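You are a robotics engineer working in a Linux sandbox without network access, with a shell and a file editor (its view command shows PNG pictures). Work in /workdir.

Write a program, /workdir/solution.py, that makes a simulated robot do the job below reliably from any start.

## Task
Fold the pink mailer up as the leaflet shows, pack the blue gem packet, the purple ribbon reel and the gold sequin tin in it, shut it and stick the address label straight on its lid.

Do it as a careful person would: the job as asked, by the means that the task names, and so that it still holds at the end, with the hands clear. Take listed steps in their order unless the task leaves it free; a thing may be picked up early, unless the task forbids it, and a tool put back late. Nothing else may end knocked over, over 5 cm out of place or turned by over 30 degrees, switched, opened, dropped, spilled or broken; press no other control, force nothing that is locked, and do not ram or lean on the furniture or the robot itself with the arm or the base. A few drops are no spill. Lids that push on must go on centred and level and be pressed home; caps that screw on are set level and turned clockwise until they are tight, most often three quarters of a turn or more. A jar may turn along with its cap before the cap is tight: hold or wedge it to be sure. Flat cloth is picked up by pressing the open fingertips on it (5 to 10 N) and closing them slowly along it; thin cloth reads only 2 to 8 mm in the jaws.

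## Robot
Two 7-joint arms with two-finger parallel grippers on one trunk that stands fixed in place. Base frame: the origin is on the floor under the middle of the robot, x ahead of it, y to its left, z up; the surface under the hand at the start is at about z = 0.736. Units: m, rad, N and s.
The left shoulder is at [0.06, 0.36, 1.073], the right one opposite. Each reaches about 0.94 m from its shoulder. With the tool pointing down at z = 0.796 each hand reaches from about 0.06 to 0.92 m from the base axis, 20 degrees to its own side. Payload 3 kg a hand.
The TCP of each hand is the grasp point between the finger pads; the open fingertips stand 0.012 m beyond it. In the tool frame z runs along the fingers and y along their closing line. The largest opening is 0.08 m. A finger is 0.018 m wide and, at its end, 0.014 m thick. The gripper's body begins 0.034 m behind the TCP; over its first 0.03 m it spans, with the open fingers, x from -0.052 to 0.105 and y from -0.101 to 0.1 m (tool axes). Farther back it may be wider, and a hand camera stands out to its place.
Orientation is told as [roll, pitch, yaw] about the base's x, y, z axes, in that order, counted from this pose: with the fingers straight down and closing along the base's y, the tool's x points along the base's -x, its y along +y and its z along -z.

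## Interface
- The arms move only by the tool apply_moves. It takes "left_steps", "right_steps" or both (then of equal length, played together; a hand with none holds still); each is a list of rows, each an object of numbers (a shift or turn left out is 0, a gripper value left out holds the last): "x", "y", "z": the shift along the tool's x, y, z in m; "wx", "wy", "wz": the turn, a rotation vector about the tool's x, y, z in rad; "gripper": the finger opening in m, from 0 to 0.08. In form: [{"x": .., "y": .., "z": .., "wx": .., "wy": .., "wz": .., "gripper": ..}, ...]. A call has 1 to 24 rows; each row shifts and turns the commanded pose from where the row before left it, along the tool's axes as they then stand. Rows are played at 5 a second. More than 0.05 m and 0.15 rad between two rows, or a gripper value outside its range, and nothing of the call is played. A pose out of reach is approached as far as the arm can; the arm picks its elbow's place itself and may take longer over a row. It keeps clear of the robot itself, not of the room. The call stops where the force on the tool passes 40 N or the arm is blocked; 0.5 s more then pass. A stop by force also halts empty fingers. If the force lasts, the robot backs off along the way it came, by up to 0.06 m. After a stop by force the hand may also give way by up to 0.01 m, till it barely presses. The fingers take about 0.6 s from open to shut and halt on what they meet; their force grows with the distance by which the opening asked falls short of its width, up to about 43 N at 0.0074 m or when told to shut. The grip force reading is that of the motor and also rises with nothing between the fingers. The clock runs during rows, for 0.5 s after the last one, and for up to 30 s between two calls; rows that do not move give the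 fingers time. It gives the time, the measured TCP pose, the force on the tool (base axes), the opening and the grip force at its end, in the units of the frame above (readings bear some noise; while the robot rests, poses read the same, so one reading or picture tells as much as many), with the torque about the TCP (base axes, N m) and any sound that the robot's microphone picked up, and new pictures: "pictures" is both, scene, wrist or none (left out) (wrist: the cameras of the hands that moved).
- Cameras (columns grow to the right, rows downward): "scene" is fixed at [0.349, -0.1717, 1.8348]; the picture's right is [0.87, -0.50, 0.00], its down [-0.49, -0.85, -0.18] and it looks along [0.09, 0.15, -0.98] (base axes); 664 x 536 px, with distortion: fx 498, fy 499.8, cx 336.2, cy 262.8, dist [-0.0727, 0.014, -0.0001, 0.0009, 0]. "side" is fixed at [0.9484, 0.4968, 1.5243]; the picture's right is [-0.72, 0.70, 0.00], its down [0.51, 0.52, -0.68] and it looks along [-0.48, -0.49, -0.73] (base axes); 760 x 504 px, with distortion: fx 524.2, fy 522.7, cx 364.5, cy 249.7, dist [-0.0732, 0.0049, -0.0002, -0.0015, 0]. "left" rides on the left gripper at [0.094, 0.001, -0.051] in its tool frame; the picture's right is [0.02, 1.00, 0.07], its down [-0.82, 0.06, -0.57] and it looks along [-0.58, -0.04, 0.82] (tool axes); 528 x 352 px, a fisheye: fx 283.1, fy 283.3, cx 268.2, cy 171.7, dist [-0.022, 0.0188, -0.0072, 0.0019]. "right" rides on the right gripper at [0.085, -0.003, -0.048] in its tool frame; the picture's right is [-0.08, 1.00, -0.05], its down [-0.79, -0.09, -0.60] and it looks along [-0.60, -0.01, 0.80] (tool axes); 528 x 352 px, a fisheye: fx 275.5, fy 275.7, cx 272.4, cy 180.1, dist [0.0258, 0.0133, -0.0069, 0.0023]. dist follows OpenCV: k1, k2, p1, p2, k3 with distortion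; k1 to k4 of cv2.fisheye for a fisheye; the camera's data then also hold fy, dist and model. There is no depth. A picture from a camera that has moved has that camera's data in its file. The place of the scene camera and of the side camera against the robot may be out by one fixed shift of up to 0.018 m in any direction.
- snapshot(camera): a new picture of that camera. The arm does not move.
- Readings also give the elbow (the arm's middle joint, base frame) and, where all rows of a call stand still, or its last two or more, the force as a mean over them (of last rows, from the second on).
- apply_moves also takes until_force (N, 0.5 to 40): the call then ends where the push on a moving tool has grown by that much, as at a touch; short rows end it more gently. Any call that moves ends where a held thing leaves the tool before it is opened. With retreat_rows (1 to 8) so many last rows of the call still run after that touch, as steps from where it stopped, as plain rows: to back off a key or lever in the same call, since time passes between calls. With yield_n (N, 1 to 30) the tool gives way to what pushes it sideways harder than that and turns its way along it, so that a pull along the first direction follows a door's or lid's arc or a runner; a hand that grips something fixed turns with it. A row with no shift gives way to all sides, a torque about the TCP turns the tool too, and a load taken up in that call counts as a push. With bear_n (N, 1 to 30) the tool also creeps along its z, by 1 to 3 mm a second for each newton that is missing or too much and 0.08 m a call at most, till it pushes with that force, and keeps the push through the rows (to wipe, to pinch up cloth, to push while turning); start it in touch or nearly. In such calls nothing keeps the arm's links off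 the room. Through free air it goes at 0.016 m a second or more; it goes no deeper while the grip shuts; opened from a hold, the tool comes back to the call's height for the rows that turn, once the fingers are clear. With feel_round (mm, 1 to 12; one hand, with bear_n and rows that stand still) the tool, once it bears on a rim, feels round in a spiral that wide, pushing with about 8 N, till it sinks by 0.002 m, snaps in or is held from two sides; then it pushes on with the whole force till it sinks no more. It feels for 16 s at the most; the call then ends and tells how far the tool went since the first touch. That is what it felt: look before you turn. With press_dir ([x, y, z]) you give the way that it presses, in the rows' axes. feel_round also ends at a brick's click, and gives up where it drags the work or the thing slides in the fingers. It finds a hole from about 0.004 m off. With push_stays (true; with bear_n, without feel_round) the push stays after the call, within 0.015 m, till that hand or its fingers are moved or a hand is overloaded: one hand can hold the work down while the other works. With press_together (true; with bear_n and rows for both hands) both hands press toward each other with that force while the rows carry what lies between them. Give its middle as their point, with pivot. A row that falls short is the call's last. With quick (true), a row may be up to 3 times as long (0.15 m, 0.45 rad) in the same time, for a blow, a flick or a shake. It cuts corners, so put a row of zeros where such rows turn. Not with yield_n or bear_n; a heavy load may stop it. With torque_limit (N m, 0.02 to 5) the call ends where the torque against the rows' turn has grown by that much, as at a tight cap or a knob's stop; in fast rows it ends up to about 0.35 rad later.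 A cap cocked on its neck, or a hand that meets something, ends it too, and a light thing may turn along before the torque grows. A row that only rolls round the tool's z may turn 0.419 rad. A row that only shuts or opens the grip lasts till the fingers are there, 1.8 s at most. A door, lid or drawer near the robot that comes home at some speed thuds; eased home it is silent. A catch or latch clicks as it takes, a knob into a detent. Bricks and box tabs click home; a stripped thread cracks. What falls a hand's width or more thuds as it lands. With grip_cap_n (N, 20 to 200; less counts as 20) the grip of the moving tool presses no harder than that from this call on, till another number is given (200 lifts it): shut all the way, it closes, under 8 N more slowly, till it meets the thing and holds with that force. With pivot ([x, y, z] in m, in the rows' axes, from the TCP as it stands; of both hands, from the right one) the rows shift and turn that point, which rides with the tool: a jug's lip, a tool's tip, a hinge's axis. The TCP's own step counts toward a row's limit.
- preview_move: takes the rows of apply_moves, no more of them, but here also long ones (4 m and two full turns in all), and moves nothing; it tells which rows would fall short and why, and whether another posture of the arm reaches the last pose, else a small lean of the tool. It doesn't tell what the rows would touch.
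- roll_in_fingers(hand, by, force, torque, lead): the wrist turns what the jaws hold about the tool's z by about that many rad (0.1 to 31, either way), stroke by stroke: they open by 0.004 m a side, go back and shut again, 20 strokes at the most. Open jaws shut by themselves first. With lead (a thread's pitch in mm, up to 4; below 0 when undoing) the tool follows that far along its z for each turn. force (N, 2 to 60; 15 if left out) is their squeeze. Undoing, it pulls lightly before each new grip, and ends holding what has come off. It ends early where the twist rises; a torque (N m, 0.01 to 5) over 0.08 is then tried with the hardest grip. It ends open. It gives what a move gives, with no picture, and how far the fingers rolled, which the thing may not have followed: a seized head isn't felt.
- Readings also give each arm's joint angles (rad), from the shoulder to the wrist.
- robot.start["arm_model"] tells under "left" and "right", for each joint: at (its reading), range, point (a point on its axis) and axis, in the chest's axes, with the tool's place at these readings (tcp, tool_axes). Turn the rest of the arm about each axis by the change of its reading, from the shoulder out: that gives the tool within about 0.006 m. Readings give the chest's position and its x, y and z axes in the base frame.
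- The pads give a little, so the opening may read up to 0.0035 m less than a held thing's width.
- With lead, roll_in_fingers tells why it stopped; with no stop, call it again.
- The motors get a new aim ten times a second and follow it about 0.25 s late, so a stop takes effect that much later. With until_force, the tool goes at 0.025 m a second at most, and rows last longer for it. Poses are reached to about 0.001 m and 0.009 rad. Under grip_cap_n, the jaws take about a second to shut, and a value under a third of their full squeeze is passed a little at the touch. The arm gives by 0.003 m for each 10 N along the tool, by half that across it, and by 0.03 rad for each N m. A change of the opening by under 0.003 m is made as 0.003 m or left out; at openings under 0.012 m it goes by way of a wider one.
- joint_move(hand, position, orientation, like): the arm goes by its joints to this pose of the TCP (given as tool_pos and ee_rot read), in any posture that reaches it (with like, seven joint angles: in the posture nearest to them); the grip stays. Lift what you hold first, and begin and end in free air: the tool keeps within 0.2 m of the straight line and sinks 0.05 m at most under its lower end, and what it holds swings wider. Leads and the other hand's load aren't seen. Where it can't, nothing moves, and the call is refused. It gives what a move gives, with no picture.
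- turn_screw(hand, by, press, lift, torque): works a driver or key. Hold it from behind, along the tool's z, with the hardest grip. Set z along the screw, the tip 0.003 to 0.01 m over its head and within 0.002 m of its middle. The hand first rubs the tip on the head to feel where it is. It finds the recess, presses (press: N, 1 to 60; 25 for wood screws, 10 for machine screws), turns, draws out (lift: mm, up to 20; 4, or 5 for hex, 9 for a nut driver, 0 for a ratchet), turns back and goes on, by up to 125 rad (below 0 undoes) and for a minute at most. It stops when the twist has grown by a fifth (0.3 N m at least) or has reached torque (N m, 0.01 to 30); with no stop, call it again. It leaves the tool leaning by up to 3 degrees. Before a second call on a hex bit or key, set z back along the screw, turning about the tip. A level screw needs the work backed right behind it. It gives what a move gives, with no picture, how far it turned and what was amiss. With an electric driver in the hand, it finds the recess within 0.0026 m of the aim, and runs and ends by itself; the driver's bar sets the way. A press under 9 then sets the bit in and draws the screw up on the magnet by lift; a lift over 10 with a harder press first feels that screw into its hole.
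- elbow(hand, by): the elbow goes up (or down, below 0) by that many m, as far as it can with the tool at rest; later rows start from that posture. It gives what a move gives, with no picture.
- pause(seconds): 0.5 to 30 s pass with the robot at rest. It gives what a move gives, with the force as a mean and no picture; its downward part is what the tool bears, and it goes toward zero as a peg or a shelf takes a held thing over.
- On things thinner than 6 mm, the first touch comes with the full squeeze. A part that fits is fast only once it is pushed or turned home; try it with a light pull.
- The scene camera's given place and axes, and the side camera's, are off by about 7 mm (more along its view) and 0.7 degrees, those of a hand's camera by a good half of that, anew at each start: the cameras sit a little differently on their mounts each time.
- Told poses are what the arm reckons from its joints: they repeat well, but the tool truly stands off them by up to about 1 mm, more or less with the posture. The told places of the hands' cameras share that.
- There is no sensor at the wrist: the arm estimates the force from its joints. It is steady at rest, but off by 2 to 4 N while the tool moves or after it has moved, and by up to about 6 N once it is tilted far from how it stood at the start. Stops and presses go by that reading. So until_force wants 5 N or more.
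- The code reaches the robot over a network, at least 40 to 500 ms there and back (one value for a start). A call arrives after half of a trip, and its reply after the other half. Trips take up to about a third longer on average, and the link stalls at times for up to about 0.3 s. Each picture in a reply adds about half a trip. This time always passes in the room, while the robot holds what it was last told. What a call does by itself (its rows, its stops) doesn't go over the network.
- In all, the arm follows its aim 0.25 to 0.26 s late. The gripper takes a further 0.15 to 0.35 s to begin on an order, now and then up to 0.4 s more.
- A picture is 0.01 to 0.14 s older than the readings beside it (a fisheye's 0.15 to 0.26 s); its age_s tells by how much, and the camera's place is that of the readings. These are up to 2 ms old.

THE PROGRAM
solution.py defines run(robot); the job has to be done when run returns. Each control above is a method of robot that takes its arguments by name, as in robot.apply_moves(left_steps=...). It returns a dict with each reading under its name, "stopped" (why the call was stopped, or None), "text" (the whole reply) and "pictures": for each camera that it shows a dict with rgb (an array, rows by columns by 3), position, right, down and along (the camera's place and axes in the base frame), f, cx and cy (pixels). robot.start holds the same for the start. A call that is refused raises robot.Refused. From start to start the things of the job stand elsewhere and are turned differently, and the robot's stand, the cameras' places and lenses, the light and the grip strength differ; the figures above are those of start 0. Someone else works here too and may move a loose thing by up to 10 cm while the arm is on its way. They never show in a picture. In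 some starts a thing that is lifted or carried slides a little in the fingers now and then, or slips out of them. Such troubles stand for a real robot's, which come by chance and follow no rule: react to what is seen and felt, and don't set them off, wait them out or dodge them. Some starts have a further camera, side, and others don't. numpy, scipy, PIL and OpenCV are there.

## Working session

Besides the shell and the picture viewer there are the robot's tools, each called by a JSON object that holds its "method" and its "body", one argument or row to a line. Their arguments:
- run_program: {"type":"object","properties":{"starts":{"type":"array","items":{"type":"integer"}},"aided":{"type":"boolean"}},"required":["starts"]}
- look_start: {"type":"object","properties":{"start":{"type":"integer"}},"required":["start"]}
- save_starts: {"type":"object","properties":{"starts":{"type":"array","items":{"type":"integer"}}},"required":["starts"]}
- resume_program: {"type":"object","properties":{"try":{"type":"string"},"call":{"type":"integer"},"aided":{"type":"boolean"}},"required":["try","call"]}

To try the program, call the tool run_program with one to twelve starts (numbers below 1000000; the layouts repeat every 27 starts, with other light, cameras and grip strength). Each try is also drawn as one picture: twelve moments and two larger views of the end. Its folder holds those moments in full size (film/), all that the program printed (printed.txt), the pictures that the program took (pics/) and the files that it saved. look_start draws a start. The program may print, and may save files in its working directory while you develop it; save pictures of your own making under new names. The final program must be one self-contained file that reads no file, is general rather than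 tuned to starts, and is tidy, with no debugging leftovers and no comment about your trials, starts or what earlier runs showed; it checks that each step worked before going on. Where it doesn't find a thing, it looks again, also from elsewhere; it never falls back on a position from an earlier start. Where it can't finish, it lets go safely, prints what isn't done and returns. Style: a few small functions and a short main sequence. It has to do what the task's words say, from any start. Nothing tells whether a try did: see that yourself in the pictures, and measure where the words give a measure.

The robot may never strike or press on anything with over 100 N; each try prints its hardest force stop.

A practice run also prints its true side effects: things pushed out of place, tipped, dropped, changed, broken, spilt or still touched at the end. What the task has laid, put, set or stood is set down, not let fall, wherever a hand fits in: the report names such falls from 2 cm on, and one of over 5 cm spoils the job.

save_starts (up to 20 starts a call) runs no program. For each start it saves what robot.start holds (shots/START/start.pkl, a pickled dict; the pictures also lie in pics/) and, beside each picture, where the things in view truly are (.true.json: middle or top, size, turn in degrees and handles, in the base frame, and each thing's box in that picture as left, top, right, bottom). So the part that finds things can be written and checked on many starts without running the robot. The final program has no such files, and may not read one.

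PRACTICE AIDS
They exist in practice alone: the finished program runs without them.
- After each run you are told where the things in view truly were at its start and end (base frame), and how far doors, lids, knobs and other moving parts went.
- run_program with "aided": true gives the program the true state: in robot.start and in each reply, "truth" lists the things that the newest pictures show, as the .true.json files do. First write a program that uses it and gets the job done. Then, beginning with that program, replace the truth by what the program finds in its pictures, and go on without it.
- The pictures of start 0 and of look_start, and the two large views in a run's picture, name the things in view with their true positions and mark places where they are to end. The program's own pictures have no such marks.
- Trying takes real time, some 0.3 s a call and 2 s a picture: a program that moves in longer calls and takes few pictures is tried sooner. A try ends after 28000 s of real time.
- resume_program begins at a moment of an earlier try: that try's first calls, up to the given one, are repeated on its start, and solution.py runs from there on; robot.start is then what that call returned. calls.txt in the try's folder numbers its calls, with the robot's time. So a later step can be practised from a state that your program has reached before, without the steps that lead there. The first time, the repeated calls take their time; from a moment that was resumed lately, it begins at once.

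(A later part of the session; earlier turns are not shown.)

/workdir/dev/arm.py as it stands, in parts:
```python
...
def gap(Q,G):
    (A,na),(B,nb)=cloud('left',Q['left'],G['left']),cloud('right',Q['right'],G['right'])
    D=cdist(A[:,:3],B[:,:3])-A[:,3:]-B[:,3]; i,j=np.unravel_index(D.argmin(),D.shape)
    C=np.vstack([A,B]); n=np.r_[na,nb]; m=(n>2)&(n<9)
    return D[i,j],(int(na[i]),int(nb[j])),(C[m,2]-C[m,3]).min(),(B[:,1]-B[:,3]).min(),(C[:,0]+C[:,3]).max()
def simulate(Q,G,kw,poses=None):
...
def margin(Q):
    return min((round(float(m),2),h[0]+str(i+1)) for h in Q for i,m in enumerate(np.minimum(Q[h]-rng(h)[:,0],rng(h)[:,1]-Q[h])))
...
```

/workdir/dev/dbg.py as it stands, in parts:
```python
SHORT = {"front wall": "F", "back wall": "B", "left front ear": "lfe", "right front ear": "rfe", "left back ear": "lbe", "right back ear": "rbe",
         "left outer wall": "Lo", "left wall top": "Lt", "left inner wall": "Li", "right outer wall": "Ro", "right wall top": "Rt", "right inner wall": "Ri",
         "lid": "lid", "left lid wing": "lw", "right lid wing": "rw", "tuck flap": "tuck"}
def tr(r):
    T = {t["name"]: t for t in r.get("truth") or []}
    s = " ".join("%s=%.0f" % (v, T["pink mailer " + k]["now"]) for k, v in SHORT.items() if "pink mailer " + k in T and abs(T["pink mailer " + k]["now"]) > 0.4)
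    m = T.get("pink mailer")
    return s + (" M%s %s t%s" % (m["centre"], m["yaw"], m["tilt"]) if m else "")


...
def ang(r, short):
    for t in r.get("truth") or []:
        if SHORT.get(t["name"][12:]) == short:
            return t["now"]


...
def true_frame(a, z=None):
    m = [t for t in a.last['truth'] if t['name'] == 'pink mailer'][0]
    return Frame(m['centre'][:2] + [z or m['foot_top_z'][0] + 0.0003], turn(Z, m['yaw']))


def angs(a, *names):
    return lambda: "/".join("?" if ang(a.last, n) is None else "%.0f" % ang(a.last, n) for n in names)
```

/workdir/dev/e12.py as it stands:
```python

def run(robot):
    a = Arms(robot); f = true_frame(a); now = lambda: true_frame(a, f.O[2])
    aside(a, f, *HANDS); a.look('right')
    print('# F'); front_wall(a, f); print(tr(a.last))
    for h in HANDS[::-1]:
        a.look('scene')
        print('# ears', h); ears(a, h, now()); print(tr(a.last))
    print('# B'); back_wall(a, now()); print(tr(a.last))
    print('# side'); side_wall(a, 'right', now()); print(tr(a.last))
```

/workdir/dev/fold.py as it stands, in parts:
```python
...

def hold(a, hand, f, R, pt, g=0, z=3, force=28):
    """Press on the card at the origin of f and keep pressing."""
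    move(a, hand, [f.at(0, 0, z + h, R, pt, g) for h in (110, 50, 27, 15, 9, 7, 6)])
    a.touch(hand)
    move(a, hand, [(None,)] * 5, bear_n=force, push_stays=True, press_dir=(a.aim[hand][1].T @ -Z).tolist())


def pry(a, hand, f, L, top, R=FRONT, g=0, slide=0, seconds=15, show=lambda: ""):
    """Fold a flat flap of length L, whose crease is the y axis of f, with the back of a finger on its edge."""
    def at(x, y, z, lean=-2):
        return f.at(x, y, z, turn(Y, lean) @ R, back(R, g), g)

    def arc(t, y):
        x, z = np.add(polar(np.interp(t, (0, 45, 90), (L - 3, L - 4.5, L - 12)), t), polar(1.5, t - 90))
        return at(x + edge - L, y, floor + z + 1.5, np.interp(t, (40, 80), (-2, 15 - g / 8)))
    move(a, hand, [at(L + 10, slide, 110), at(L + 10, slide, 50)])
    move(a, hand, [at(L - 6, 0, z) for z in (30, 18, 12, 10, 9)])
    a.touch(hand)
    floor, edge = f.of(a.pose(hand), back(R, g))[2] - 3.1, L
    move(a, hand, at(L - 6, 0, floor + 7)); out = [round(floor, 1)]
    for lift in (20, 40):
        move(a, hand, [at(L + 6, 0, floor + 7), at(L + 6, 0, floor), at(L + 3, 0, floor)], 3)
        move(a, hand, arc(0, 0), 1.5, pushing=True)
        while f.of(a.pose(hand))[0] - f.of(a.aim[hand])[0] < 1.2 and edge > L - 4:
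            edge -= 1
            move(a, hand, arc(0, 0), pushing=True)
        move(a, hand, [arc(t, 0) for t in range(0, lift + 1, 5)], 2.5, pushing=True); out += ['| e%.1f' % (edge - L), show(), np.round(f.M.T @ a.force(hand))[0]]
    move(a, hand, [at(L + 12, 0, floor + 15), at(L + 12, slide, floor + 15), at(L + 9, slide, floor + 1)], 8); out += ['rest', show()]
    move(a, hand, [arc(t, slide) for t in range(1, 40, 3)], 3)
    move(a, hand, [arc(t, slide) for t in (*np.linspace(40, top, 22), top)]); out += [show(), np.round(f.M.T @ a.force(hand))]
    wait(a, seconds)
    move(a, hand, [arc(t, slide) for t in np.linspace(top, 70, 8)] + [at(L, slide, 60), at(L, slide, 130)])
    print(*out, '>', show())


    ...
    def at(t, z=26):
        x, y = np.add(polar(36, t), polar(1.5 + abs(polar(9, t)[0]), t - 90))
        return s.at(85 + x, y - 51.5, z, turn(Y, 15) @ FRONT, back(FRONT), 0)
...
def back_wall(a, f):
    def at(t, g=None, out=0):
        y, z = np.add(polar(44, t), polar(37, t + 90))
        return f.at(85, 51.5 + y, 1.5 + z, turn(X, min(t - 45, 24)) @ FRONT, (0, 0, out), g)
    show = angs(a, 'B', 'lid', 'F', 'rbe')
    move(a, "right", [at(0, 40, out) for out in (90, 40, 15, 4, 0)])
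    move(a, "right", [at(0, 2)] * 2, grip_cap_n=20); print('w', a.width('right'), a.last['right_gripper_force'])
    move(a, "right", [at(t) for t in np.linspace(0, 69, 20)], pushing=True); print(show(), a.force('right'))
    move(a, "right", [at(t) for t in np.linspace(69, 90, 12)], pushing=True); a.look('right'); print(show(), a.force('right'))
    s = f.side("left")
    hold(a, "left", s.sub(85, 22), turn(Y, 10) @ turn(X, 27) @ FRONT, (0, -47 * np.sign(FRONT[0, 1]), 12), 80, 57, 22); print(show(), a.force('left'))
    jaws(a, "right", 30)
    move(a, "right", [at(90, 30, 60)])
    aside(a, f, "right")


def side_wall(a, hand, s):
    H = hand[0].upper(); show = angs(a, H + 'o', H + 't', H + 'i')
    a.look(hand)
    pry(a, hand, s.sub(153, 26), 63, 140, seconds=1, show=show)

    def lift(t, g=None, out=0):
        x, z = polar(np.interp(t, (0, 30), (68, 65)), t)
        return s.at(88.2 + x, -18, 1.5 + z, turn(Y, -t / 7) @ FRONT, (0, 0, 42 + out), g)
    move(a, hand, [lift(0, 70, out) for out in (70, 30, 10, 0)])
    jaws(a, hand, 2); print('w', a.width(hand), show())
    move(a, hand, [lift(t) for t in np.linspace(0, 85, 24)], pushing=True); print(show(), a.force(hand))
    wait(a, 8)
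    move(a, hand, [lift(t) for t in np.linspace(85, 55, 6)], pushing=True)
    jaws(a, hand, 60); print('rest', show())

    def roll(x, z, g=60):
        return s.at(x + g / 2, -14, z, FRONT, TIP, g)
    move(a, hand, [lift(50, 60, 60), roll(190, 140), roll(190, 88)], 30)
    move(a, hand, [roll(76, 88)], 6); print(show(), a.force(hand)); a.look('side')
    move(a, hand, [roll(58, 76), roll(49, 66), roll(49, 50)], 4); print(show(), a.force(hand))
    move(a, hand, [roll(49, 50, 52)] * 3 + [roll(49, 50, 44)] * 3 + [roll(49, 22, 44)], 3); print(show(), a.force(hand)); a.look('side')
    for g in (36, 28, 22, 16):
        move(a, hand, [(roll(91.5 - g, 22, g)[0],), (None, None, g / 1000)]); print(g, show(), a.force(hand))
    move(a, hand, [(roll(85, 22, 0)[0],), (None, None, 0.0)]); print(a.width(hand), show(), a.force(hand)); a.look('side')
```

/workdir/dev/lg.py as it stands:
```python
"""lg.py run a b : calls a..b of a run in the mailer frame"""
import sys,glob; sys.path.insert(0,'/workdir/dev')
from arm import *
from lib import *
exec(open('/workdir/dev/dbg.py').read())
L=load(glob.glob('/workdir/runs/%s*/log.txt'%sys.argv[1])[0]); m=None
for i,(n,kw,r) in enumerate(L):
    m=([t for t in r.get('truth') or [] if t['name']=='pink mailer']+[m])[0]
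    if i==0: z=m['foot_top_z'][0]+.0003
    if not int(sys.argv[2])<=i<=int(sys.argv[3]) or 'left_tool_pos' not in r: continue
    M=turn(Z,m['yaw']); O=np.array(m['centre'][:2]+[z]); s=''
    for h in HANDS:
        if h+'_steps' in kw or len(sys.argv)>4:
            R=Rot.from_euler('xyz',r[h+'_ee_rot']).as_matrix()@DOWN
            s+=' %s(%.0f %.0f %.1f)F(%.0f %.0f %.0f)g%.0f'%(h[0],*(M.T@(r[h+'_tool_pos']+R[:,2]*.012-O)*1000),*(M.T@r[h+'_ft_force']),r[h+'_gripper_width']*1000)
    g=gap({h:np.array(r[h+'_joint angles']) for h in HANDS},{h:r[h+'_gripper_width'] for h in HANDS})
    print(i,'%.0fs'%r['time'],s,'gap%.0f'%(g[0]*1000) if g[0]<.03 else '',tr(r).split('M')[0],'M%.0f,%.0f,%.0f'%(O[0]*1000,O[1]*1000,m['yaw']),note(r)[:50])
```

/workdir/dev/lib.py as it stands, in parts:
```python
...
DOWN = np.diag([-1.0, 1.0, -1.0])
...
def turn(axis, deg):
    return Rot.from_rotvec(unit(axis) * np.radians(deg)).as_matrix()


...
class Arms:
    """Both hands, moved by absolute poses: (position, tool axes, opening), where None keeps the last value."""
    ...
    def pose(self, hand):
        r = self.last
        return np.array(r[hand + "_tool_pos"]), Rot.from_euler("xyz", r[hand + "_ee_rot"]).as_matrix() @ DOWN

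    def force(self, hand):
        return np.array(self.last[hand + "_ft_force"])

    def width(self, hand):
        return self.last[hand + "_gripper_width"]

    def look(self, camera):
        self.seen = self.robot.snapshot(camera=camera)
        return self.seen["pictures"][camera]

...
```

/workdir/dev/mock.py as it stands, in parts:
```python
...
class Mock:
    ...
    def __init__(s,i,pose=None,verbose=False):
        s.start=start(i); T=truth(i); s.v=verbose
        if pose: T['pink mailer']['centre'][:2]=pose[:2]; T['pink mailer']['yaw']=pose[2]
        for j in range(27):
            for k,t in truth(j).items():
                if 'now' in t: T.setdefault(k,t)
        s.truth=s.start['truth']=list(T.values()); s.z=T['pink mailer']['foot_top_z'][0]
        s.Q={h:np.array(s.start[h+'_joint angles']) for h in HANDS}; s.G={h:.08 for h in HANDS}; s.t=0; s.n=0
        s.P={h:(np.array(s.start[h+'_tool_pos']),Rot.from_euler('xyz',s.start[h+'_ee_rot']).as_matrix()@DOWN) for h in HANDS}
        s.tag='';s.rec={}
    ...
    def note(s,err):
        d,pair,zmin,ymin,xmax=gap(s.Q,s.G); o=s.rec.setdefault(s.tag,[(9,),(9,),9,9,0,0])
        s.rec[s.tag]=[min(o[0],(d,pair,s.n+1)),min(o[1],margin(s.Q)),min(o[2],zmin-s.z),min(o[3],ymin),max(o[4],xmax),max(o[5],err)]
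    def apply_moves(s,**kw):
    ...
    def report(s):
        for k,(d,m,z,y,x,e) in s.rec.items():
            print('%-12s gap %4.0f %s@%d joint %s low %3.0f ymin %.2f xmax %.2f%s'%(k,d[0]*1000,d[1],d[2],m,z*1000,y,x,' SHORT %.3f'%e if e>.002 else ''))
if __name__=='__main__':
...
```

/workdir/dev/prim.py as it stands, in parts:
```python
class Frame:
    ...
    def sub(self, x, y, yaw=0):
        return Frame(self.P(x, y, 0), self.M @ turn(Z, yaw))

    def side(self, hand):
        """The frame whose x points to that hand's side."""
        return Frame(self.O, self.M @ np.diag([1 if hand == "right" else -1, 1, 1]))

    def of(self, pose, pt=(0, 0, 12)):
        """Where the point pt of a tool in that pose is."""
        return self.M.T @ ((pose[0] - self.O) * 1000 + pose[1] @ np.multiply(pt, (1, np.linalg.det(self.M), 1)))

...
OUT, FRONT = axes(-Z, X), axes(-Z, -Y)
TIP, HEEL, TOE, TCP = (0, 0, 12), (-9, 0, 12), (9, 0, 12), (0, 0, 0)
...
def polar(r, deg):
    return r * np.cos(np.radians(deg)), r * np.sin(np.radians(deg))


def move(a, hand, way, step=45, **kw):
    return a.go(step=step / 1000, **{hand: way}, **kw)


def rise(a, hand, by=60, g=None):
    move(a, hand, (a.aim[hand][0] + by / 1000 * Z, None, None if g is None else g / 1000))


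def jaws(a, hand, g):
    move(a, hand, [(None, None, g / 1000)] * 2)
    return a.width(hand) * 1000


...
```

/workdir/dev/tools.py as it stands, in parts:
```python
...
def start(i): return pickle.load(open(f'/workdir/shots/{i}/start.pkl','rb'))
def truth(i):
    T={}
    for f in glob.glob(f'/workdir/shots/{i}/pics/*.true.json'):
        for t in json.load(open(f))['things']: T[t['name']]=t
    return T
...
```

```bash
cd /workdir; python3 - <<'E'
s=open('dev/arm.py').read()
s=s.replace("(C[:,0]+C[:,3]).max()","(C[:,0]+C[:,3]*1.06-.36*(C[:,2]-.74))[C[:,2]-C[:,3]<1.02].max()")
open('dev/arm.py','w').write(s)
s=open('dev/mock.py').read()
s=s.replace("[(9,),(9,),9,9,0,0]","[(9,),(9,),9,9,0,(0,)]").replace("max(o[5],err)]","max(o[5],(round(float(err),3),s.n+1))]").replace("' SHORT %.3f'%e if e>.002","' SHORT %s'%(e,) if e[0]>.002").replace("min(o[1],margin(s.Q))","min(o[1],margin(s.Q)+(s.n+1,))").replace("max(o[4],xmax)","max(o[4],xmax-s.truth[0]['centre'][0])").replace("xmax %.2f","leaflet %.2f")
s=s.replace("s.truth=s.start['truth']=list(T.values())","s.truth=s.start['truth']=sorted(T.values(),key=lambda t:t['name']!='pink mailer')")
open('dev/mock.py','w').write(s)
E
python3 dev/mock.py 15 | tail -2
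```

```text
B            gap   21 (8, 8)@94 joint (0.17, 'l6', 95) low  29 ymin -0.49 leaflet 0.26 SHORT (0.023, 89)
side         gap    8 (8, 8)@132 joint (0.17, 'l6', 101) low  29 ymin -0.49 leaflet 0.05
```

{"method": "run_program", "body": {
  "starts": [15],
  "aided": true
}}

```text
start 15: the program ran to its end; ended at 380 s after 126 calls; force stops 1, the hardest at 40 N; side effects: kit box left back ear is still touched; kit box right side is still touched; kit box right inner is still touched; picture: runs/036_start15/film.png
truly, at the start (base frame, m): pink mailer middle [0.526, -0.018, 0.74], turned -92.0 degrees; blue gem packet middle [0.582, 0.26, 0.748], turned -102.0 degrees; pink mailer inside top [0.53, -0.018, 0.742], turned -92.0 degrees; purple ribbon reel middle [0.324, 0.202, 0.747], turned 98.0 degrees; gold sequin tin middle [0.605, -0.264, 0.746], turned -97.0 degrees; address label middle [0.654, -0.375, 0.814], turned -94.0 degrees; label feeder middle [0.702, -0.379, 0.776], turned -94.0 degrees; pink mailer left inner wall middle [0.532, 0.168, 0.74], turned to -0.0 degrees (shut 90.0, open 0.0); pink mailer left wall top middle [0.531, 0.135, 0.74], turned to -0.0 degrees (shut 90.0, open 0.0); pink mailer left outer wall middle [0.53, 0.101, 0.74], turned to -0.0 degrees (shut 90.0, open 0.0); pink mailer right inner wall middle [0.521, -0.204, 0.74], turned to -0.0 degrees (shut 90.0, open 0.0); pink mailer left back ear middle [0.61, 0.087, 0.74], turned to 0.0 degrees (shut 90.0, open 0.0); pink mailer left front ear middle [0.449, 0.092, 0.74], turned to -0.0 degrees (shut 90.0, open 0.0); pink mailer right wall top middle [0.522, -0.171, 0.74], turned to -0.0 degrees (shut 90.0, open 0.0); pink mailer right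 back ear middle [0.604, -0.128, 0.74], turned to 0.0 degrees (shut 90.0, open 0.0); pink mailer right outer wall middle [0.523, -0.137, 0.74], turned to -0.0 degrees (shut 90.0, open 0.0)
truly, at the end (base frame, m): pink mailer middle [0.483, -0.023, 0.74], turned -88.0 degrees; blue gem packet middle [0.582, 0.26, 0.748], turned -102.0 degrees; pink mailer inside top [0.487, -0.023, 0.742], turned -88.0 degrees; purple ribbon reel middle [0.324, 0.202, 0.747], turned 98.0 degrees; gold sequin tin middle [0.605, -0.264, 0.746], turned -97.0 degrees; address label middle [0.654, -0.375, 0.814], turned -94.0 degrees; pink mailer right inner wall middle [0.485, -0.094, 0.77], turned to 9.5 degrees (shut 90.0, open 0.0); pink mailer right outer wall middle [0.485, -0.112, 0.771], turned to 88.7 degrees (shut 90.0, open 0.0); pink mailer right wall top middle [0.485, -0.111, 0.799], turned to 141.6 degrees (shut 90.0, open 0.0); pink mailer left back ear middle [0.561, 0.068, 0.763], turned to 80.4 degrees (shut 90.0, open 0.0); pink mailer right front ear middle [0.405, -0.133, 0.741], turned to -0.0 degrees (shut 90.0, open 0.0); pink mailer left wall top middle [0.478, 0.13, 0.741], turned to -0.0 degrees (shut 90.0, open 0.0); pink mailer left outer wall middle [0.479, 0.096, 0.741], turned to 0.8 degrees (shut 90.0, open 0.0); pink mailer right back ear middle [0.566, -0.106, 0.763], turned to 89.8 degrees (shut 90.0, open 0.0); pink mailer left lid wing middle [0.642, 0.081, 0.741], turned to 1.4 degrees (shut 90.0, open 0.0); pink mailer left inner wall middle [0.478, 0.162, 0.742], turned to -0.0 degrees (shut 90.0, open 0.0)
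truly, parts that move: pink mailer left inner wall turns from 90 (shut) to 0 (open) degrees: -0 at the start, -0 to -0 on the way, -0 at the end; pink mailer left wall top turns from 90 (shut) to 0 (open) degrees: -0 at the start, -0 to -0 on the way, -0 at the end; pink mailer left outer wall turns from 90 (shut) to 0 (open) degrees: -0 at the start, -0 to 1.5 on the way, 0.8 at the end; pink mailer right inner wall turns from 90 (shut) to 0 (open) degrees: -0 at the start, -1.9 to 17.6 on the way, 9.5 at the end; pink mailer left back ear turns from 90 (shut) to 0 (open) degrees: 0 at the start, -0.1 to 150.5 on the way, 80.4 at the end; pink mailer left front ear turns from 90 (shut) to 0 (open) degrees: -0 at the start, -0 to 0.1 on the way, 0.1 at the end; pink mailer right wall top turns from 90 (shut) to 0 (open) degrees: -0 at the start, -0 to 141.6 on the way, 141.6 at the end; pink mailer right back ear turns from 90 (shut) to 0 (open) degrees: 0 at the start, -0.1 to 150.9 on the way, 89.8 at the end
# F
  ! t=26 stopped in row 2 (left hand): the force on the tool passed its limit at 40 N (the readings are from after the stop); the commanded pose is now the measured one
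0.1 | e0.0 13 5.0 | e-3.0 -0 1.0 rest -0 1 [ 2. -0.  1.] > 1
 M[0.544, -0.016, 0.74] -88.0 t0
# ears right
-0.2 | e0.0 16 4.0 | e0.0 35 5.0 rest 13 151 [-1.  2.  1.] > 90
-0/? -0/1 > -0/?
rbe=90 M[0.544, -0.014, 0.74] -88.0 t0
# ears left
-0.7 | e0.0 16 7.0 | e0.0 37 7.0 rest 15 150 [ 2. -1.  3.] > 90
0/? 0/1 > 0/?
lbe=90 rbe=90 M[0.546, -0.015, 0.74] -88.0 t0
# B
  ! t=263 right hand out of reach, approached as far as the arm can: row 6 (row 6: the arm is stretched; short by 0.036 m and 0.122 rad)
w 0.01 0.1
3/-0/?/90 [-1.8  1.8 -0.7]
0/0/?/90 [0.5 0.6 4.1]
-0/?/?/90 [-2.7  1.4 18.6]
lbe=92 M[0.482, -0.017, 0.74] -88.0 t0
# side
-0.1 | e0.0 2/7/6 7.0 | e0.0 -0/22/18 5.0 rest -0/7/4 -0/123/15 [-1. -0.  3.] > ?/68/6
w 0.003 0/80/9
87/17/-2 [-0.4 -2.1  0.9]
rest 49/37/2
81/65/6 [-1.6 -0.1 -1.5]
92/98/9 [-0.1  2.2  2.2]
98/120/12 [-0.8  0.2  1.4]
36 100/127/12 [-2.9 -3.1  3. ]
28 93/136/11 [-4.1 -6.   3. ]
22 91/138/11 [-5.1 -7.1  2.5]
16 90/140/10 [-2.3 -3.1  2. ]
0.0266 89/142/10 [-3.6 -2.1  2.2]
lbe=80 rbe=90 Lo=1 Ro=89 Rt=142 Ri=10 lw=1 M[0.483, -0.023, 0.74] -88.0 t0
```

```bash
cd /workdir; python3 dev/lg.py 036 5 18 both
```

```text
5 9s  l(-42 30 8.3)F(-4 -10 28)g70 r(230 -2 170.3)F(-2 -2 1)g0    M527,-19,-92 
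6 13s  l(-42 30 8.3)F(-3 -10 28)g70 r(54 -166 51.1)F(0 1 -0)g56    M527,-19,-92 
7 15s  l(-42 30 8.3)F(-3 -10 28)g70 r(-35 -149 10.9)F(-1 -0 0)g56 gap25   M527,-19,-92 
8 17s  l(-42 30 8.3)F(-3 -9 28)g70 r(-36 -149 4.7)F(-1 -1 2)g56 gap28   M527,-19,-92 
9 18s  l(-42 30 8.3)F(-3 -9 28)g70 r(-35 -149 8.0)F(-0 -1 0)g56 gap27   M527,-19,-92 
10 20s  l(-42 30 8.3)F(-3 -9 28)g70 r(-36 -158 2.0)F(-2 -0 1)g56    M527,-19,-92 
11 22s  l(-42 29 8.3)F(-2 -8 27)g70 r(-36 -154 2.0)F(-1 -5 5)g55    M528,-19,-92 
12 25s  l(-41 30 8.4)F(-2 -5 27)g70 r(-36 -152 19.1)F(-3 -5 -3)g55 gap26 F=13 B=1  M529,-19,-92 
13 26s  l(-41 30 8.6)F(-0 -2 4)g70 r(-36 -152 18.9)F(-1 -1 -1)g56 gap28   M529,-19,-92 stopped in row 2 (left hand): the force on the too
14 29s  l(-41 30 8.6)F(-0 -1 4)g70 r(-36 -153 4.1)F(2 -3 6)g55    M529,-19,-92 
15 30s  l(-41 30 8.6)F(-0 -1 4)g70 r(-36 -153 4.1)F(2 -3 6)g55    M529,-19,-92 
16 31s  l(-41 30 8.6)F(-0 -0 4)g70 r(-36 -153 4.2)F(1 -5 5)g55    M529,-19,-92 
17 32s  l(-41 30 8.6)F(-0 -0 4)g70 r(-36 -153 4.2)F(1 -5 5)g55    M529,-19,-92 
18 36s  l(-41 30 8.6)F(0 -1 4)g70 r(-36 -138 38.5)F(-3 -1 1)g56 gap16   M529,-19,-92 
```

```bash
cd /workdir/dev; python3 - <<'E'
s=open('fold.py').read()
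s=s.replace("force=28","force=22").replace("np.interp(t, (0, 45, 90), (L - 3, L - 4.5, L - 12))","L - np.interp(t, (0, 10, 45, 90), (3, 4.5, 5, 12))").replace("(20, 40)","(30, 45)")
s=s.replace("turn(X, min(t - 45, 24))","turn(X, min(t - 28, 24))").replace('[at(0, 40, out) for out in (90, 40, 15, 4, 0)]','[f.at(85, 90, 100, FRONT, g=40)] + [at(0, 40, out) for out in (40, 15, 4, 0)]').replace("69, 20","52, 15").replace("69, 90, 12","52, 90, 22")
s=s.replace("turn(Y, 10) @ turn(X, 27)","turn(Y, 13) @ turn(X, 27)").replace("80, 57, 22)","80, 57, 18)")
open('fold.py','w').write(s)
E
./mk prim.py fold.py dbg.py e12.py; cd ..; python3 dev/mock.py 15
```

```text
             gap  258 (8, 8)@1 joint (0.55, 'r4', 1) low 216 ymin -0.49 leaflet 0.00
F            gap   10 (8, 8)@19 joint (0.38, 'r4', 6) low  15 ymin -0.49 leaflet 0.18
ears         gap   25 (8, 8)@78 joint (0.4, 'r4', 50) low  23 ymin -0.49 leaflet 0.22
B            gap   23 (8, 8)@94 joint (0.16, 'l6', 95) low  26 ymin -0.49 leaflet 0.17
side         gap    9 (8, 8)@132 joint (0.16, 'l6', 101) low  26 ymin -0.49 leaflet 0.05
```

{"method": "run_program", "body": {
  "starts": [15],
  "aided": true
}}

```text
start 15: the program ran to its end; ended at 399 s after 132 calls; force stops 0; side effects: kit box right front ear is still touched; kit box left back ear is still touched; picture: runs/037_start15/film.png
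truly, at the start (base frame, m): pink mailer middle [0.526, -0.018, 0.74], turned -92.0 degrees; blue gem packet middle [0.582, 0.26, 0.748], turned -102.0 degrees; pink mailer inside top [0.53, -0.018, 0.742], turned -92.0 degrees; purple ribbon reel middle [0.324, 0.202, 0.747], turned 98.0 degrees; gold sequin tin middle [0.605, -0.264, 0.746], turned -97.0 degrees; address label middle [0.654, -0.375, 0.814], turned -94.0 degrees; label feeder middle [0.702, -0.379, 0.776], turned -94.0 degrees; pink mailer left inner wall middle [0.532, 0.168, 0.74], turned to -0.0 degrees (shut 90.0, open 0.0); pink mailer left wall top middle [0.531, 0.135, 0.74], turned to -0.0 degrees (shut 90.0, open 0.0); pink mailer left outer wall middle [0.53, 0.101, 0.74], turned to -0.0 degrees (shut 90.0, open 0.0); pink mailer right inner wall middle [0.521, -0.204, 0.74], turned to -0.0 degrees (shut 90.0, open 0.0); pink mailer left back ear middle [0.61, 0.087, 0.74], turned to 0.0 degrees (shut 90.0, open 0.0); pink mailer left front ear middle [0.449, 0.092, 0.74], turned to -0.0 degrees (shut 90.0, open 0.0); pink mailer right wall top middle [0.522, -0.171, 0.74], turned to -0.0 degrees (shut 90.0, open 0.0); pink mailer right back ear middle [0.604, -0.128, 0.74], turned to 0.0 degrees (shut 90.0, open 0.0); pink mailer right outer wall middle [0.523, -0.137, 0.74], turned to -0.0 degrees (shut 90.0, open 0.0)
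truly, at the end (base frame, m): pink mailer middle [0.456, -0.014, 0.741], turned -89.0 degrees; blue gem packet middle [0.582, 0.26, 0.748], turned -102.0 degrees; pink mailer inside top [0.46, -0.013, 0.742], turned -89.0 degrees; purple ribbon reel middle [0.324, 0.202, 0.747], turned 98.0 degrees; gold sequin tin middle [0.605, -0.264, 0.746], turned -97.0 degrees; address label middle [0.654, -0.375, 0.814], turned -94.0 degrees; pink mailer right front ear middle [0.424, -0.1, 0.773], turned to 88.7 degrees (shut 90.0, open 0.0); pink mailer right outer wall middle [0.459, -0.133, 0.741], turned to 0.0 degrees (shut 90.0, open 0.0); pink mailer left back ear middle [0.534, 0.06, 0.759], turned to 126.6 degrees (shut 90.0, open 0.0); pink mailer left lid wing middle [0.615, 0.09, 0.74], turned to 0.1 degrees (shut 90.0, open 0.0); pink mailer right wall top middle [0.459, -0.166, 0.741], turned to 0.3 degrees (shut 90.0, open 0.0); pink mailer right back ear middle [0.538, -0.096, 0.763], turned to 89.8 degrees (shut 90.0, open 0.0); pink mailer front wall middle [0.399, -0.015, 0.77], turned to 80.5 degrees (shut 90.0, open 0.0); pink mailer right inner wall middle [0.46, -0.199, 0.741], turned to 0.5 degrees (shut 90.0, open 0.0); pink mailer left outer wall middle [0.453, 0.105, 0.74], turned to 0.1 degrees (shut 90.0, open 0.0); pink mailer left wall top middle [0.452, 0.139, 0.74], turned to -0.0 degrees (shut 90.0, open 0.0)
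truly, parts that move: pink mailer left inner wall turns from 90 (shut) to 0 (open) degrees: -0 at the start, -0 to -0 on the way, -0 at the end; pink mailer left wall top turns from 90 (shut) to 0 (open) degrees: -0 at the start, -0 to -0 on the way, -0 at the end; pink mailer left outer wall turns from 90 (shut) to 0 (open) degrees: -0 at the start, -0 to 0.6 on the way, 0.1 at the end; pink mailer right inner wall turns from 90 (shut) to 0 (open) degrees: -0 at the start, -0 to 6.7 on the way, 0.5 at the end; pink mailer left back ear turns from 90 (shut) to 0 (open) degrees: 0 at the start, -0.1 to 152.9 on the way, 126.6 at the end; pink mailer left front ear turns from 90 (shut) to 0 (open) degrees: -0 at the start, -2.2 to 150.7 on the way, 89.7 at the end; pink mailer right wall top turns from 90 (shut) to 0 (open) degrees: -0 at the start, -0 to 7.1 on the way, 0.3 at the end; pink mailer right back ear turns from 90 (shut) to 0 (open) degrees: 0 at the start, 0 to 151.9 on the way, 89.8 at the end
# F
0.0 | e0.0 15 11.0 | e-3.0 38 9.0 rest 15 135 [3. 0. 5.] > 81
lfe=-1 rfe=-1 M[0.532, -0.019, 0.74] -91.0 t0
# ears right
-0.1 | e0.0 25 8.0 | e-1.0 48 3.0 rest 21 152 [-2.  1.  1.] > 91
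56/? 148/80 > 88/?
lfe=-1 rfe=88 rbe=91 M[0.533, -0.017, 0.74] -92.0 t0
# ears left
-0.5 | e0.0 26 8.0 | e-1.0 49 2.0 rest 22 152 [ 3. -1.  3.] > 90
57/? 151/78 > 90/?
lfe=90 rfe=88 lbe=90 rbe=91 M[0.534, -0.018, 0.74] -92.0 t0
# B
w 0.0137 0.1
3/-0/77/90 [-1.6  0.1 -1. ]
-0/0/79/90 [2.3 3.2 8.4]
-0/?/?/90 [-4.8  1.1 16.3]
F=78 lfe=90 lbe=91 M[0.471, -0.015, 0.74] -92.0 t0
# side
-0.1 | e0.0 6/7/7 5.0 | e-4.0 ?/0/0 -0.0 rest ?/0/0 0/0/0 [ 1. -0.  0.] > ?/?/0
w 0.001 -0/0/0
0/0/? [-0.4  1.3 -0.1]
rest -0/0/0
0/0/0 [-2.7  0.3  0.8]
0/0/0 [ 0.7 -0.1  0.4]
0/0/0 [-1.5  0.3 -0.1]
36 0/0/0 [-1.4  0.5  0.8]
28 -0/0/0 [-1.3 -0.1  1.2]
22 -0/0/0 [-2.7  0.3  2.3]
16 -0/0/0 [-1.8  2.6 -1.4]
0.0025 0/0/0 [-1.1  0.7  1.2]
F=80 rfe=89 lbe=127 rbe=90 Ri=0 M[0.456, -0.014, 0.741] -89.0 t0
```

```bash
cd /workdir; grep -n grip_cap runs/037_start15/calls.txt | cut -c1-150; python3 dev/lg.py 037 82 88
```

```text
82 274s  r(86 90 28.1)F(0 -0 3)g40  rfe=88 lbe=90 rbe=91  M534,-18,-92 
83 276s  r(85 90 28.2)F(-1 -2 3)g14  rfe=88 lbe=90 rbe=91  M534,-18,-92 
84 280s  r(85 78 48.6)F(-0 -2 -1)g3  F=77 B=3 rfe=88 lbe=90 rbe=90  M510,-17,-92 
85 285s  r(85 83 39.2)F(-3 2 8)g3  F=79 rfe=88 lbe=90 rbe=90  M472,-15,-92 
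87 288s  l(-130 85 52.2)F(-1 -1 3)g80 gap22 lbe=90 rbe=90  M471,-15,-92 
88 291s  l(-130 85 41.4)F(0 -0 3)g80 gap23 lbe=91 rbe=90  M471,-16,-92 
```

```bash
cd /workdir/dev; python3 - <<'E'
s=open('fold.py').read()
s=s.replace('move(a, "right", [at(0, 2)] * 2, grip_cap_n=20)','jaws(a, "right", 0, 20)').replace("polar(44, t), polar(37, t + 90)","polar(42, t), polar(38, t + 90)").replace("min(t - 28, 24)","min(t - 32, 24)").replace("0, 52, 15","0, 56, 15").replace("52, 90, 22","56, 90, 22")
s=s.replace("jaws(a, hand, 2)","jaws(a, hand, 0, 20)")
open('fold.py','w').write(s)
s=open('prim.py').read()
s=s.replace('''def jaws(a, hand, g):
    move(a, hand, [(None, None, g / 1000)] * 2)''','''def jaws(a, hand, g, force=200):
    move(a, hand, [(None, None, g / 1000)] * 8, pushing=True, grip_cap_n=force)''')
open('prim.py','w').write(s)
s=open('dbg.py').read()
s=s.replace("z or m['foot_top_z'][0] + 0.0003","z or m['centre'][2] - 0.0007")
open('dbg.py','w').write(s)
E
cat > e14.py <<'E'

def run(robot):
    a = Arms(robot); f = true_frame(a); now = lambda: true_frame(a, f.O[2])
    print('# B'); back_wall(a, now()); print(tr(a.last)); a.look('side')
    print('# side'); side_wall(a, 'right', now()); print(tr(a.last))
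E
./mk prim.py fold.py dbg.py e14.py; sed -n 80,83p ../runs/037_start15/calls.txt
```

```text
80 267.7 s apply_moves
81 270.4 s apply_moves
82 274.3 s apply_moves
83 275.9 s apply_moves
```

{"method": "resume_program", "body": {
  "try": "037_start15",
  "call": 81,
  "aided": true
}}

```text
start 15: the program ran to its end; ended at 403 s after 52 calls; force stops 0; side effects: kit box right front ear is still touched; picture: runs/038_start15/film.png
truly, at the start (base frame, m): pink mailer middle [0.526, -0.018, 0.74], turned -92.0 degrees; blue gem packet middle [0.582, 0.26, 0.748], turned -102.0 degrees; pink mailer inside top [0.53, -0.018, 0.742], turned -92.0 degrees; purple ribbon reel middle [0.324, 0.202, 0.747], turned 98.0 degrees; gold sequin tin middle [0.605, -0.264, 0.746], turned -97.0 degrees; address label middle [0.654, -0.375, 0.814], turned -94.0 degrees; label feeder middle [0.702, -0.379, 0.776], turned -94.0 degrees; pink mailer left inner wall middle [0.532, 0.168, 0.74], turned to -0.0 degrees (shut 90.0, open 0.0); pink mailer left wall top middle [0.531, 0.135, 0.74], turned to -0.0 degrees (shut 90.0, open 0.0); pink mailer left outer wall middle [0.53, 0.101, 0.74], turned to -0.0 degrees (shut 90.0, open 0.0); pink mailer right inner wall middle [0.521, -0.204, 0.74], turned to -0.0 degrees (shut 90.0, open 0.0); pink mailer left back ear middle [0.61, 0.087, 0.74], turned to 0.0 degrees (shut 90.0, open 0.0); pink mailer left front ear middle [0.449, 0.092, 0.74], turned to -0.0 degrees (shut 90.0, open 0.0); pink mailer right wall top middle [0.522, -0.171, 0.74], turned to -0.0 degrees (shut 90.0, open 0.0); pink mailer right back ear middle [0.604, -0.128, 0.74], turned to 0.0 degrees (shut 90.0, open 0.0); pink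 mailer right outer wall middle [0.523, -0.137, 0.74], turned to -0.0 degrees (shut 90.0, open 0.0)
truly, at the end (base frame, m): pink mailer middle [0.441, -0.013, 0.741], turned -87.0 degrees; blue gem packet middle [0.582, 0.26, 0.748], turned -102.0 degrees; pink mailer inside top [0.445, -0.013, 0.742], turned -87.0 degrees; purple ribbon reel middle [0.324, 0.202, 0.747], turned 98.0 degrees; gold sequin tin middle [0.605, -0.264, 0.746], turned -97.0 degrees; address label middle [0.654, -0.375, 0.814], turned -94.0 degrees; pink mailer right front ear middle [0.411, -0.101, 0.773], turned to 85.4 degrees (shut 90.0, open 0.0); pink mailer right outer wall middle [0.447, -0.132, 0.741], turned to 0.3 degrees (shut 90.0, open 0.0); pink mailer left back ear middle [0.517, 0.076, 0.763], turned to 90.4 degrees (shut 90.0, open 0.0); pink mailer left lid wing middle [0.598, 0.094, 0.741], turned to 1.3 degrees (shut 90.0, open 0.0); pink mailer right wall top middle [0.448, -0.165, 0.741], turned to 0.9 degrees (shut 90.0, open 0.0); pink mailer right back ear middle [0.526, -0.094, 0.763], turned to 88.3 degrees (shut 90.0, open 0.0); pink mailer front wall middle [0.385, -0.015, 0.77], turned to 80.7 degrees (shut 90.0, open 0.0); pink mailer right inner wall middle [0.45, -0.198, 0.742], turned to 1.1 degrees (shut 90.0, open 0.0); pink mailer left outer wall middle [0.435, 0.106, 0.741], turned to 0.3 degrees (shut 90.0, open 0.0); pink mailer left wall top middle [0.433, 0.14, 0.741], turned to -0.0 degrees (shut 90.0, open 0.0)
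truly, parts that move: pink mailer left inner wall turns from 90 (shut) to 0 (open) degrees: -0 at the start, -0 to -0 on the way, 0 at the end; pink mailer left wall top turns from 90 (shut) to 0 (open) degrees: -0 at the start, -0 to -0 on the way, -0 at the end; pink mailer left outer wall turns from 90 (shut) to 0 (open) degrees: -0 at the start, -0 to 1.4 on the way, 0.3 at the end; pink mailer right inner wall turns from 90 (shut) to 0 (open) degrees: -0 at the start, -0 to 1.1 on the way, 1.1 at the end; pink mailer left back ear turns from 90 (shut) to 0 (open) degrees: 0 at the start, -0.1 to 151.6 on the way, 90.4 at the end; pink mailer left front ear turns from 90 (shut) to 0 (open) degrees: -0 at the start, -2.2 to 150.7 on the way, 89.6 at the end; pink mailer right wall top turns from 90 (shut) to 0 (open) degrees: -0 at the start, -0 to 1 on the way, 0.9 at the end; pink mailer right back ear turns from 90 (shut) to 0 (open) degrees: 0 at the start, 0 to 151.9 on the way, 88.3 at the end
# B
w 0.0029 18.7
12/-0/77/90 [-1.4  3.6  0.5]
9/-0/79/90 [2.5 0.8 6.7]
3/-0/?/89 [ 1.8  1.4 12.1]
lfe=90 lbe=92 Lo=1 lw=1 M[0.455, -0.017, 0.74] -92.0 t0
# side
0.1 | e-1.0 0/1/1 -2.0 | e-4.0 0/1/1 -0.0 rest 0/1/1 0/1/1 [-2. -1.  0.] > ?/1/1
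w 0.0 0/1/1
0/1/? [-0.8  1.   1.1]
rest 0/1/1
0/1/1 [-0.9 -0.3  1.1]
0/1/1 [-0.4  0.  -1.1]
0/1/1 [-1.3  0.1  1.1]
36 0/1/1 [ 0.4  1.8 -0.2]
28 0/1/1 [-2.2  1.3 -1. ]
22 0/1/1 [-0.5  1.3  0.5]
16 0/1/1 [-0.6 -0.5  0.1]
0.0028 0/1/1 [-0.6  0.   1. ]
F=81 rfe=85 lbe=90 rbe=88 Rt=1 Ri=1 lw=1 M[0.441, -0.013, 0.741] -87.0 t0
```

```bash
cd /workdir/dev; python3 - <<'E'
s=open('fold.py').read()
s=s.replace('''    move(a, "right", [f.at(85, 90, 100''','''    s = f.side("left")
    hold(a, "left", s.sub(125, 0), turn(Y, 40) @ DOWN, HEEL, 66, force=24)
    move(a, "right", [f.at(85, 90, 100''').replace('''    s = f.side("left")
    hold(a, "left", s.sub(85, 22)''','''    print(tr(a.last)); assert (ang(a.last, 'B') or 90) > 70 or type(a.robot).__name__ == 'Mock'
    move(a, "left", [s.at(160, 0, 60, turn(Y, 40) @ DOWN), s.at(230, -20, 130, FRONT, g=80)]); print(tr(a.last))
    hold(a, "left", s.sub(85, 22)''')
open('fold.py','w').write(s)
E
./mk prim.py fold.py dbg.py e12.py; python3 mock.py 15 | tail -2; ./mk prim.py fold.py dbg.py e14.py
```

```text
B            gap   23 (8, 8)@98 joint (0.16, 'l6', 99) low  18 ymin -0.49 leaflet 0.19
side         gap    9 (8, 8)@136 joint (0.16, 'l6', 105) low  26 ymin -0.49 leaflet 0.05
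```

{"method": "resume_program", "body": {
  "try": "037_start15",
  "call": 81,
  "aided": true
}}

```text
start 15: the program ran to its end; ended at 411 s after 53 calls; force stops 3, the hardest at 43 N; side effects: kit box left back ear is still touched; kit box right side is still touched; kit box right inner is still touched; picture: runs/039_start15/film.png
truly, at the start (base frame, m): pink mailer middle [0.526, -0.018, 0.74], turned -92.0 degrees; blue gem packet middle [0.582, 0.26, 0.748], turned -102.0 degrees; pink mailer inside top [0.53, -0.018, 0.742], turned -92.0 degrees; purple ribbon reel middle [0.324, 0.202, 0.747], turned 98.0 degrees; gold sequin tin middle [0.605, -0.264, 0.746], turned -97.0 degrees; address label middle [0.654, -0.375, 0.814], turned -94.0 degrees; label feeder middle [0.702, -0.379, 0.776], turned -94.0 degrees; pink mailer left inner wall middle [0.532, 0.168, 0.74], turned to -0.0 degrees (shut 90.0, open 0.0); pink mailer left wall top middle [0.531, 0.135, 0.74], turned to -0.0 degrees (shut 90.0, open 0.0); pink mailer left outer wall middle [0.53, 0.101, 0.74], turned to -0.0 degrees (shut 90.0, open 0.0); pink mailer right inner wall middle [0.521, -0.204, 0.74], turned to -0.0 degrees (shut 90.0, open 0.0); pink mailer left back ear middle [0.61, 0.087, 0.74], turned to 0.0 degrees (shut 90.0, open 0.0); pink mailer left front ear middle [0.449, 0.092, 0.74], turned to -0.0 degrees (shut 90.0, open 0.0); pink mailer right wall top middle [0.522, -0.171, 0.74], turned to -0.0 degrees (shut 90.0, open 0.0); pink mailer right back ear middle [0.604, -0.128, 0.74], turned to 0.0 degrees (shut 90.0, open 0.0); pink mailer right outer wall middle [0.523, -0.137, 0.74], turned to -0.0 degrees (shut 90.0, open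 0.0)
truly, at the end (base frame, m): pink mailer middle [0.551, -0.019, 0.741], turned -92.0 degrees; blue gem packet middle [0.582, 0.26, 0.748], turned -102.0 degrees; pink mailer inside top [0.555, -0.019, 0.742], turned -92.0 degrees; purple ribbon reel middle [0.324, 0.202, 0.747], turned 98.0 degrees; gold sequin tin middle [0.605, -0.264, 0.746], turned -97.0 degrees; address label middle [0.654, -0.375, 0.814], turned -94.0 degrees; pink mailer right front ear middle [0.513, -0.103, 0.773], turned to 89.9 degrees (shut 90.0, open 0.0); pink mailer right inner wall middle [0.548, -0.101, 0.775], turned to 121.8 degrees (shut 90.0, open 0.0); pink mailer right outer wall middle [0.547, -0.107, 0.771], turned to 90.5 degrees (shut 90.0, open 0.0); pink mailer right wall top middle [0.547, -0.104, 0.803], turned to 57.6 degrees (shut 90.0, open 0.0); pink mailer left outer wall middle [0.556, 0.1, 0.741], turned to 0.0 degrees (shut 90.0, open 0.0); pink mailer left wall top middle [0.557, 0.134, 0.741], turned to 0.2 degrees (shut 90.0, open 0.0); pink mailer right back ear middle [0.582, -0.105, 0.773], turned to 89.9 degrees (shut 90.0, open 0.0); pink mailer left front ear middle [0.52, 0.067, 0.773], turned to 89.5 degrees (shut 90.0, open 0.0); pink mailer left back ear middle [0.589, 0.063, 0.773], turned to 93.5 degrees (shut 90.0, open 0.0); pink mailer left inner wall middle [0.559, 0.167, 0.741], turned to -0.0 degrees (shut 90.0, open 0.0)
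truly, parts that move: pink mailer left inner wall turns from 90 (shut) to 0 (open) degrees: -0 at the start, -0 to -0 on the way, -0 at the end; pink mailer left wall top turns from 90 (shut) to 0 (open) degrees: -0 at the start, -0 to 0.3 on the way, 0.2 at the end; pink mailer left outer wall turns from 90 (shut) to 0 (open) degrees: -0 at the start, -0 to 1.1 on the way, 0 at the end; pink mailer right inner wall turns from 90 (shut) to 0 (open) degrees: -0 at the start, -0 to 130.3 on the way, 121.8 at the end; pink mailer left back ear turns from 90 (shut) to 0 (open) degrees: 0 at the start, 0 to 97.5 on the way, 93.5 at the end; pink mailer left front ear turns from 90 (shut) to 0 (open) degrees: -0 at the start, -0 to 89.7 on the way, 89.5 at the end; pink mailer right wall top turns from 90 (shut) to 0 (open) degrees: -0 at the start, -1 to 57.6 on the way, 57.6 at the end; pink mailer right back ear turns from 90 (shut) to 0 (open) degrees: 0 at the start, 0 to 90.8 on the way, 89.9 at the end
# B
w 0.0029 19.2
50/?/?/89 [4.7 2.8 1.8]
?/?/?/88 [-0.6  0.1 11.8]
lfe=90 rfe=88 lbe=90 rbe=88 M[0.529, -0.018, 0.74] -94.0 t0
F=77 B=76 rfe=88 rbe=88 M[0.529, -0.018, 0.74] -94.0 t0
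?/?/?/88 [-2.9  0.  16.1]
F=77 B=93 lfe=90 lbe=93 Lo=1 M[0.545, -0.018, 0.74] -92.0 t0
# side
0.2 | e0.0 0/14/14 6.0 | e-1.0 -0/18/26 4.0 rest 0/5/9 6/22/123 [-0.  2.  2.] > ?/?/67
w 0.0029 1/11/78
83/6/15 [-0.2 -1.5  1.2]
rest 46/8/37
74/13/70 [-0.3 -1.3  1.2]
80/14/103 [-2.4 -0.3 13. ]
  ! t=403 stopped in row 13 (right hand): the force on the tool passed its limit at 42 N (the readings are from after the stop); the commanded pose is now the measured one
84/14/104 [-2.5  0.9  2.6]
  ! t=404 stopped in row 2 (right hand): the force on the tool passed its limit at 42 N (the readings are from after the stop); the commanded pose is now the measured one
36 88/-1/130 [-1.3 -1.   4.5]
  ! t=405 stopped in row 1 (right hand): the force on the tool passed its limit at 43 N (the readings are from after the stop); the commanded pose is now the measured one
28 90/14/130 [-0.6  2.3  1.7]
  ! t=407 stopped in row 2 (right hand): the held thing left the tool; the commanded pose is now the measured one
22 90/46/125 [-1.8 -1.1  1.9]
  ! t=409 stopped in row 2 (right hand): the held thing left the tool; the commanded pose is now the measured one
16 90/48/124 [-0.5 -0.1  1.7]
0.0088 90/57/122 [-2.3  0.1  1.4]
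lfe=90 rfe=90 lbe=94 rbe=90 Ro=90 Rt=57 Ri=122 M[0.551, -0.019, 0.741] -92.0 t0
```

```bash
cd /workdir/dev; python3 - <<'E'
s=open('fold.py').read()
a=s.index('    def roll(')
s=s[:a].rstrip()+'''
    move(a, hand, lift(50, 60, 60))


def roll_in(a, hand, s):
    H = hand[0].upper(); show = angs(a, H + 'o', H + 't', H + 'i', 'F', 'B')

    def at(x, z, g=52, lean=15):
        return s.at(x, -12, z, turn(Y, lean) @ FRONT, (0, g / 2 * np.sign(FRONT[0, 1]), 12), g)
    move(a, hand, [at(230, 130), at(230, 72)], 30)
    move(a, hand, [at(128, 72), at(118, 55)], 5); print(show(), a.force(hand))
    move(a, hand, at(90, 53), 3); print(show(), a.force(hand))
    move(a, hand, at(90, 24), 2, pushing=True); print(show(), a.force(hand))
    for g0, g, lean in ((52, 42, 8), (42, 32, 0), (32, 24, 0), (24, 17, 0), (17, 10, 0)):
        move(a, hand, (*at(90, 24, g, lean)[:2],), 3, pushing=True)
        jaws(a, hand, g); print(g, a.width(hand), show(), a.force(hand))
    move(a, hand, [(None,)] * 15, bear_n=20); print(s.of(a.pose(hand)), show(), a.force(hand)); a.look('side')
    move(a, hand, [(None,)] * 24, bear_n=28); print(s.of(a.pose(hand)), show(), a.force(hand))
    jaws(a, hand, 30); rise(a, hand, 70); print(show()); a.look(hand); a.look('side')
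'''
open('fold.py','w').write(s)
E
cat > e14.py <<'E'

def run(robot):
    a = Arms(robot); f = true_frame(a, .7393); now = lambda: true_frame(a, f.O[2])
    print('# roll'); roll_in(a, 'right', now()); print(tr(a.last))
E
./mk prim.py fold.py dbg.py e14.py; python3 lg.py 039 6 12 both;python3 lg.py 039 36 39; sed -n 116,122p ../runs/039_start15/calls.txt
```

```text
6 291s  l(-117 -1 7.9)F(1 -5 23)g66 r(86 53 45.9)F(-3 5 2)g3  B=50 lfe=90 rfe=88 lbe=90 rbe=89  M532,-18,-93 
7 296s  l(-118 0 7.9)F(0 -5 23)g67 r(86 28 36.3)F(-0 -1 12)g3  lfe=90 rfe=88 lbe=90 rbe=88  M529,-18,-94 
9 301s  l(-229 -23 122.4)F(0 -1 0)g80 r(86 27 35.8)F(1 -2 12)g3  F=77 B=76 rfe=88 rbe=88  M529,-18,-94 
10 304s  l(-132 22 52.5)F(-1 -1 1)g80 r(85 27 35.7)F(0 -2 12)g3 gap25 lfe=90 rfe=88 lbe=90 rbe=88  M529,-18,-94 
11 306s  l(-131 22 47.0)F(-0 -1 3)g80 r(86 27 35.6)F(-2 -1 0)g3 gap25 lfe=90 rfe=88 lbe=90 rbe=88  M529,-18,-94 
12 307s  l(-131 22 43.2)F(0 -3 16)g80 r(85 26 35.8)F(-3 -1 -2)g3 gap24 lfe=90 rfe=88 lbe=91 rbe=88  M530,-18,-94 
36 364s  r(157 -19 31.9)F(0 -1 1)g71  lfe=90 rfe=88 lbe=95 rbe=88 Lo=1 Ro=1 Rt=10 Ri=67  M546,-17,-92 
37 370s  r(157 -19 32.1)F(-4 -0 0)g3  lfe=90 rfe=88 lbe=95 rbe=88 Lo=1 Ro=1 Rt=11 Ri=78  M546,-17,-92 
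38 375s  r(89 -19 96.1)F(2 -0 1)g3 gap26 lfe=90 rfe=88 lbe=96 Lo=1 Ro=83 Rt=6 Ri=15 rw=-6  M546,-17,-92 
39 384s  gap26 lfe=90 rfe=88 lbe=96 Lo=1 Ro=83 Rt=6 Ri=14 rw=-6  M546,-17,-92 
116 362.4 s apply_moves
117 364.3 s apply_moves
118 369.5 s apply_moves
119 375.0 s apply_moves
120 383.7 s pause
121 385.6 s apply_moves
122 388.6 s apply_moves
```

```bash
cd /workdir/dev; sed -i "s/print('# roll');/rise(a, 'right', 65); print('# roll');/" e14.py; ./mk prim.py fold.py dbg.py e14.py
```

```text
(no output)
```

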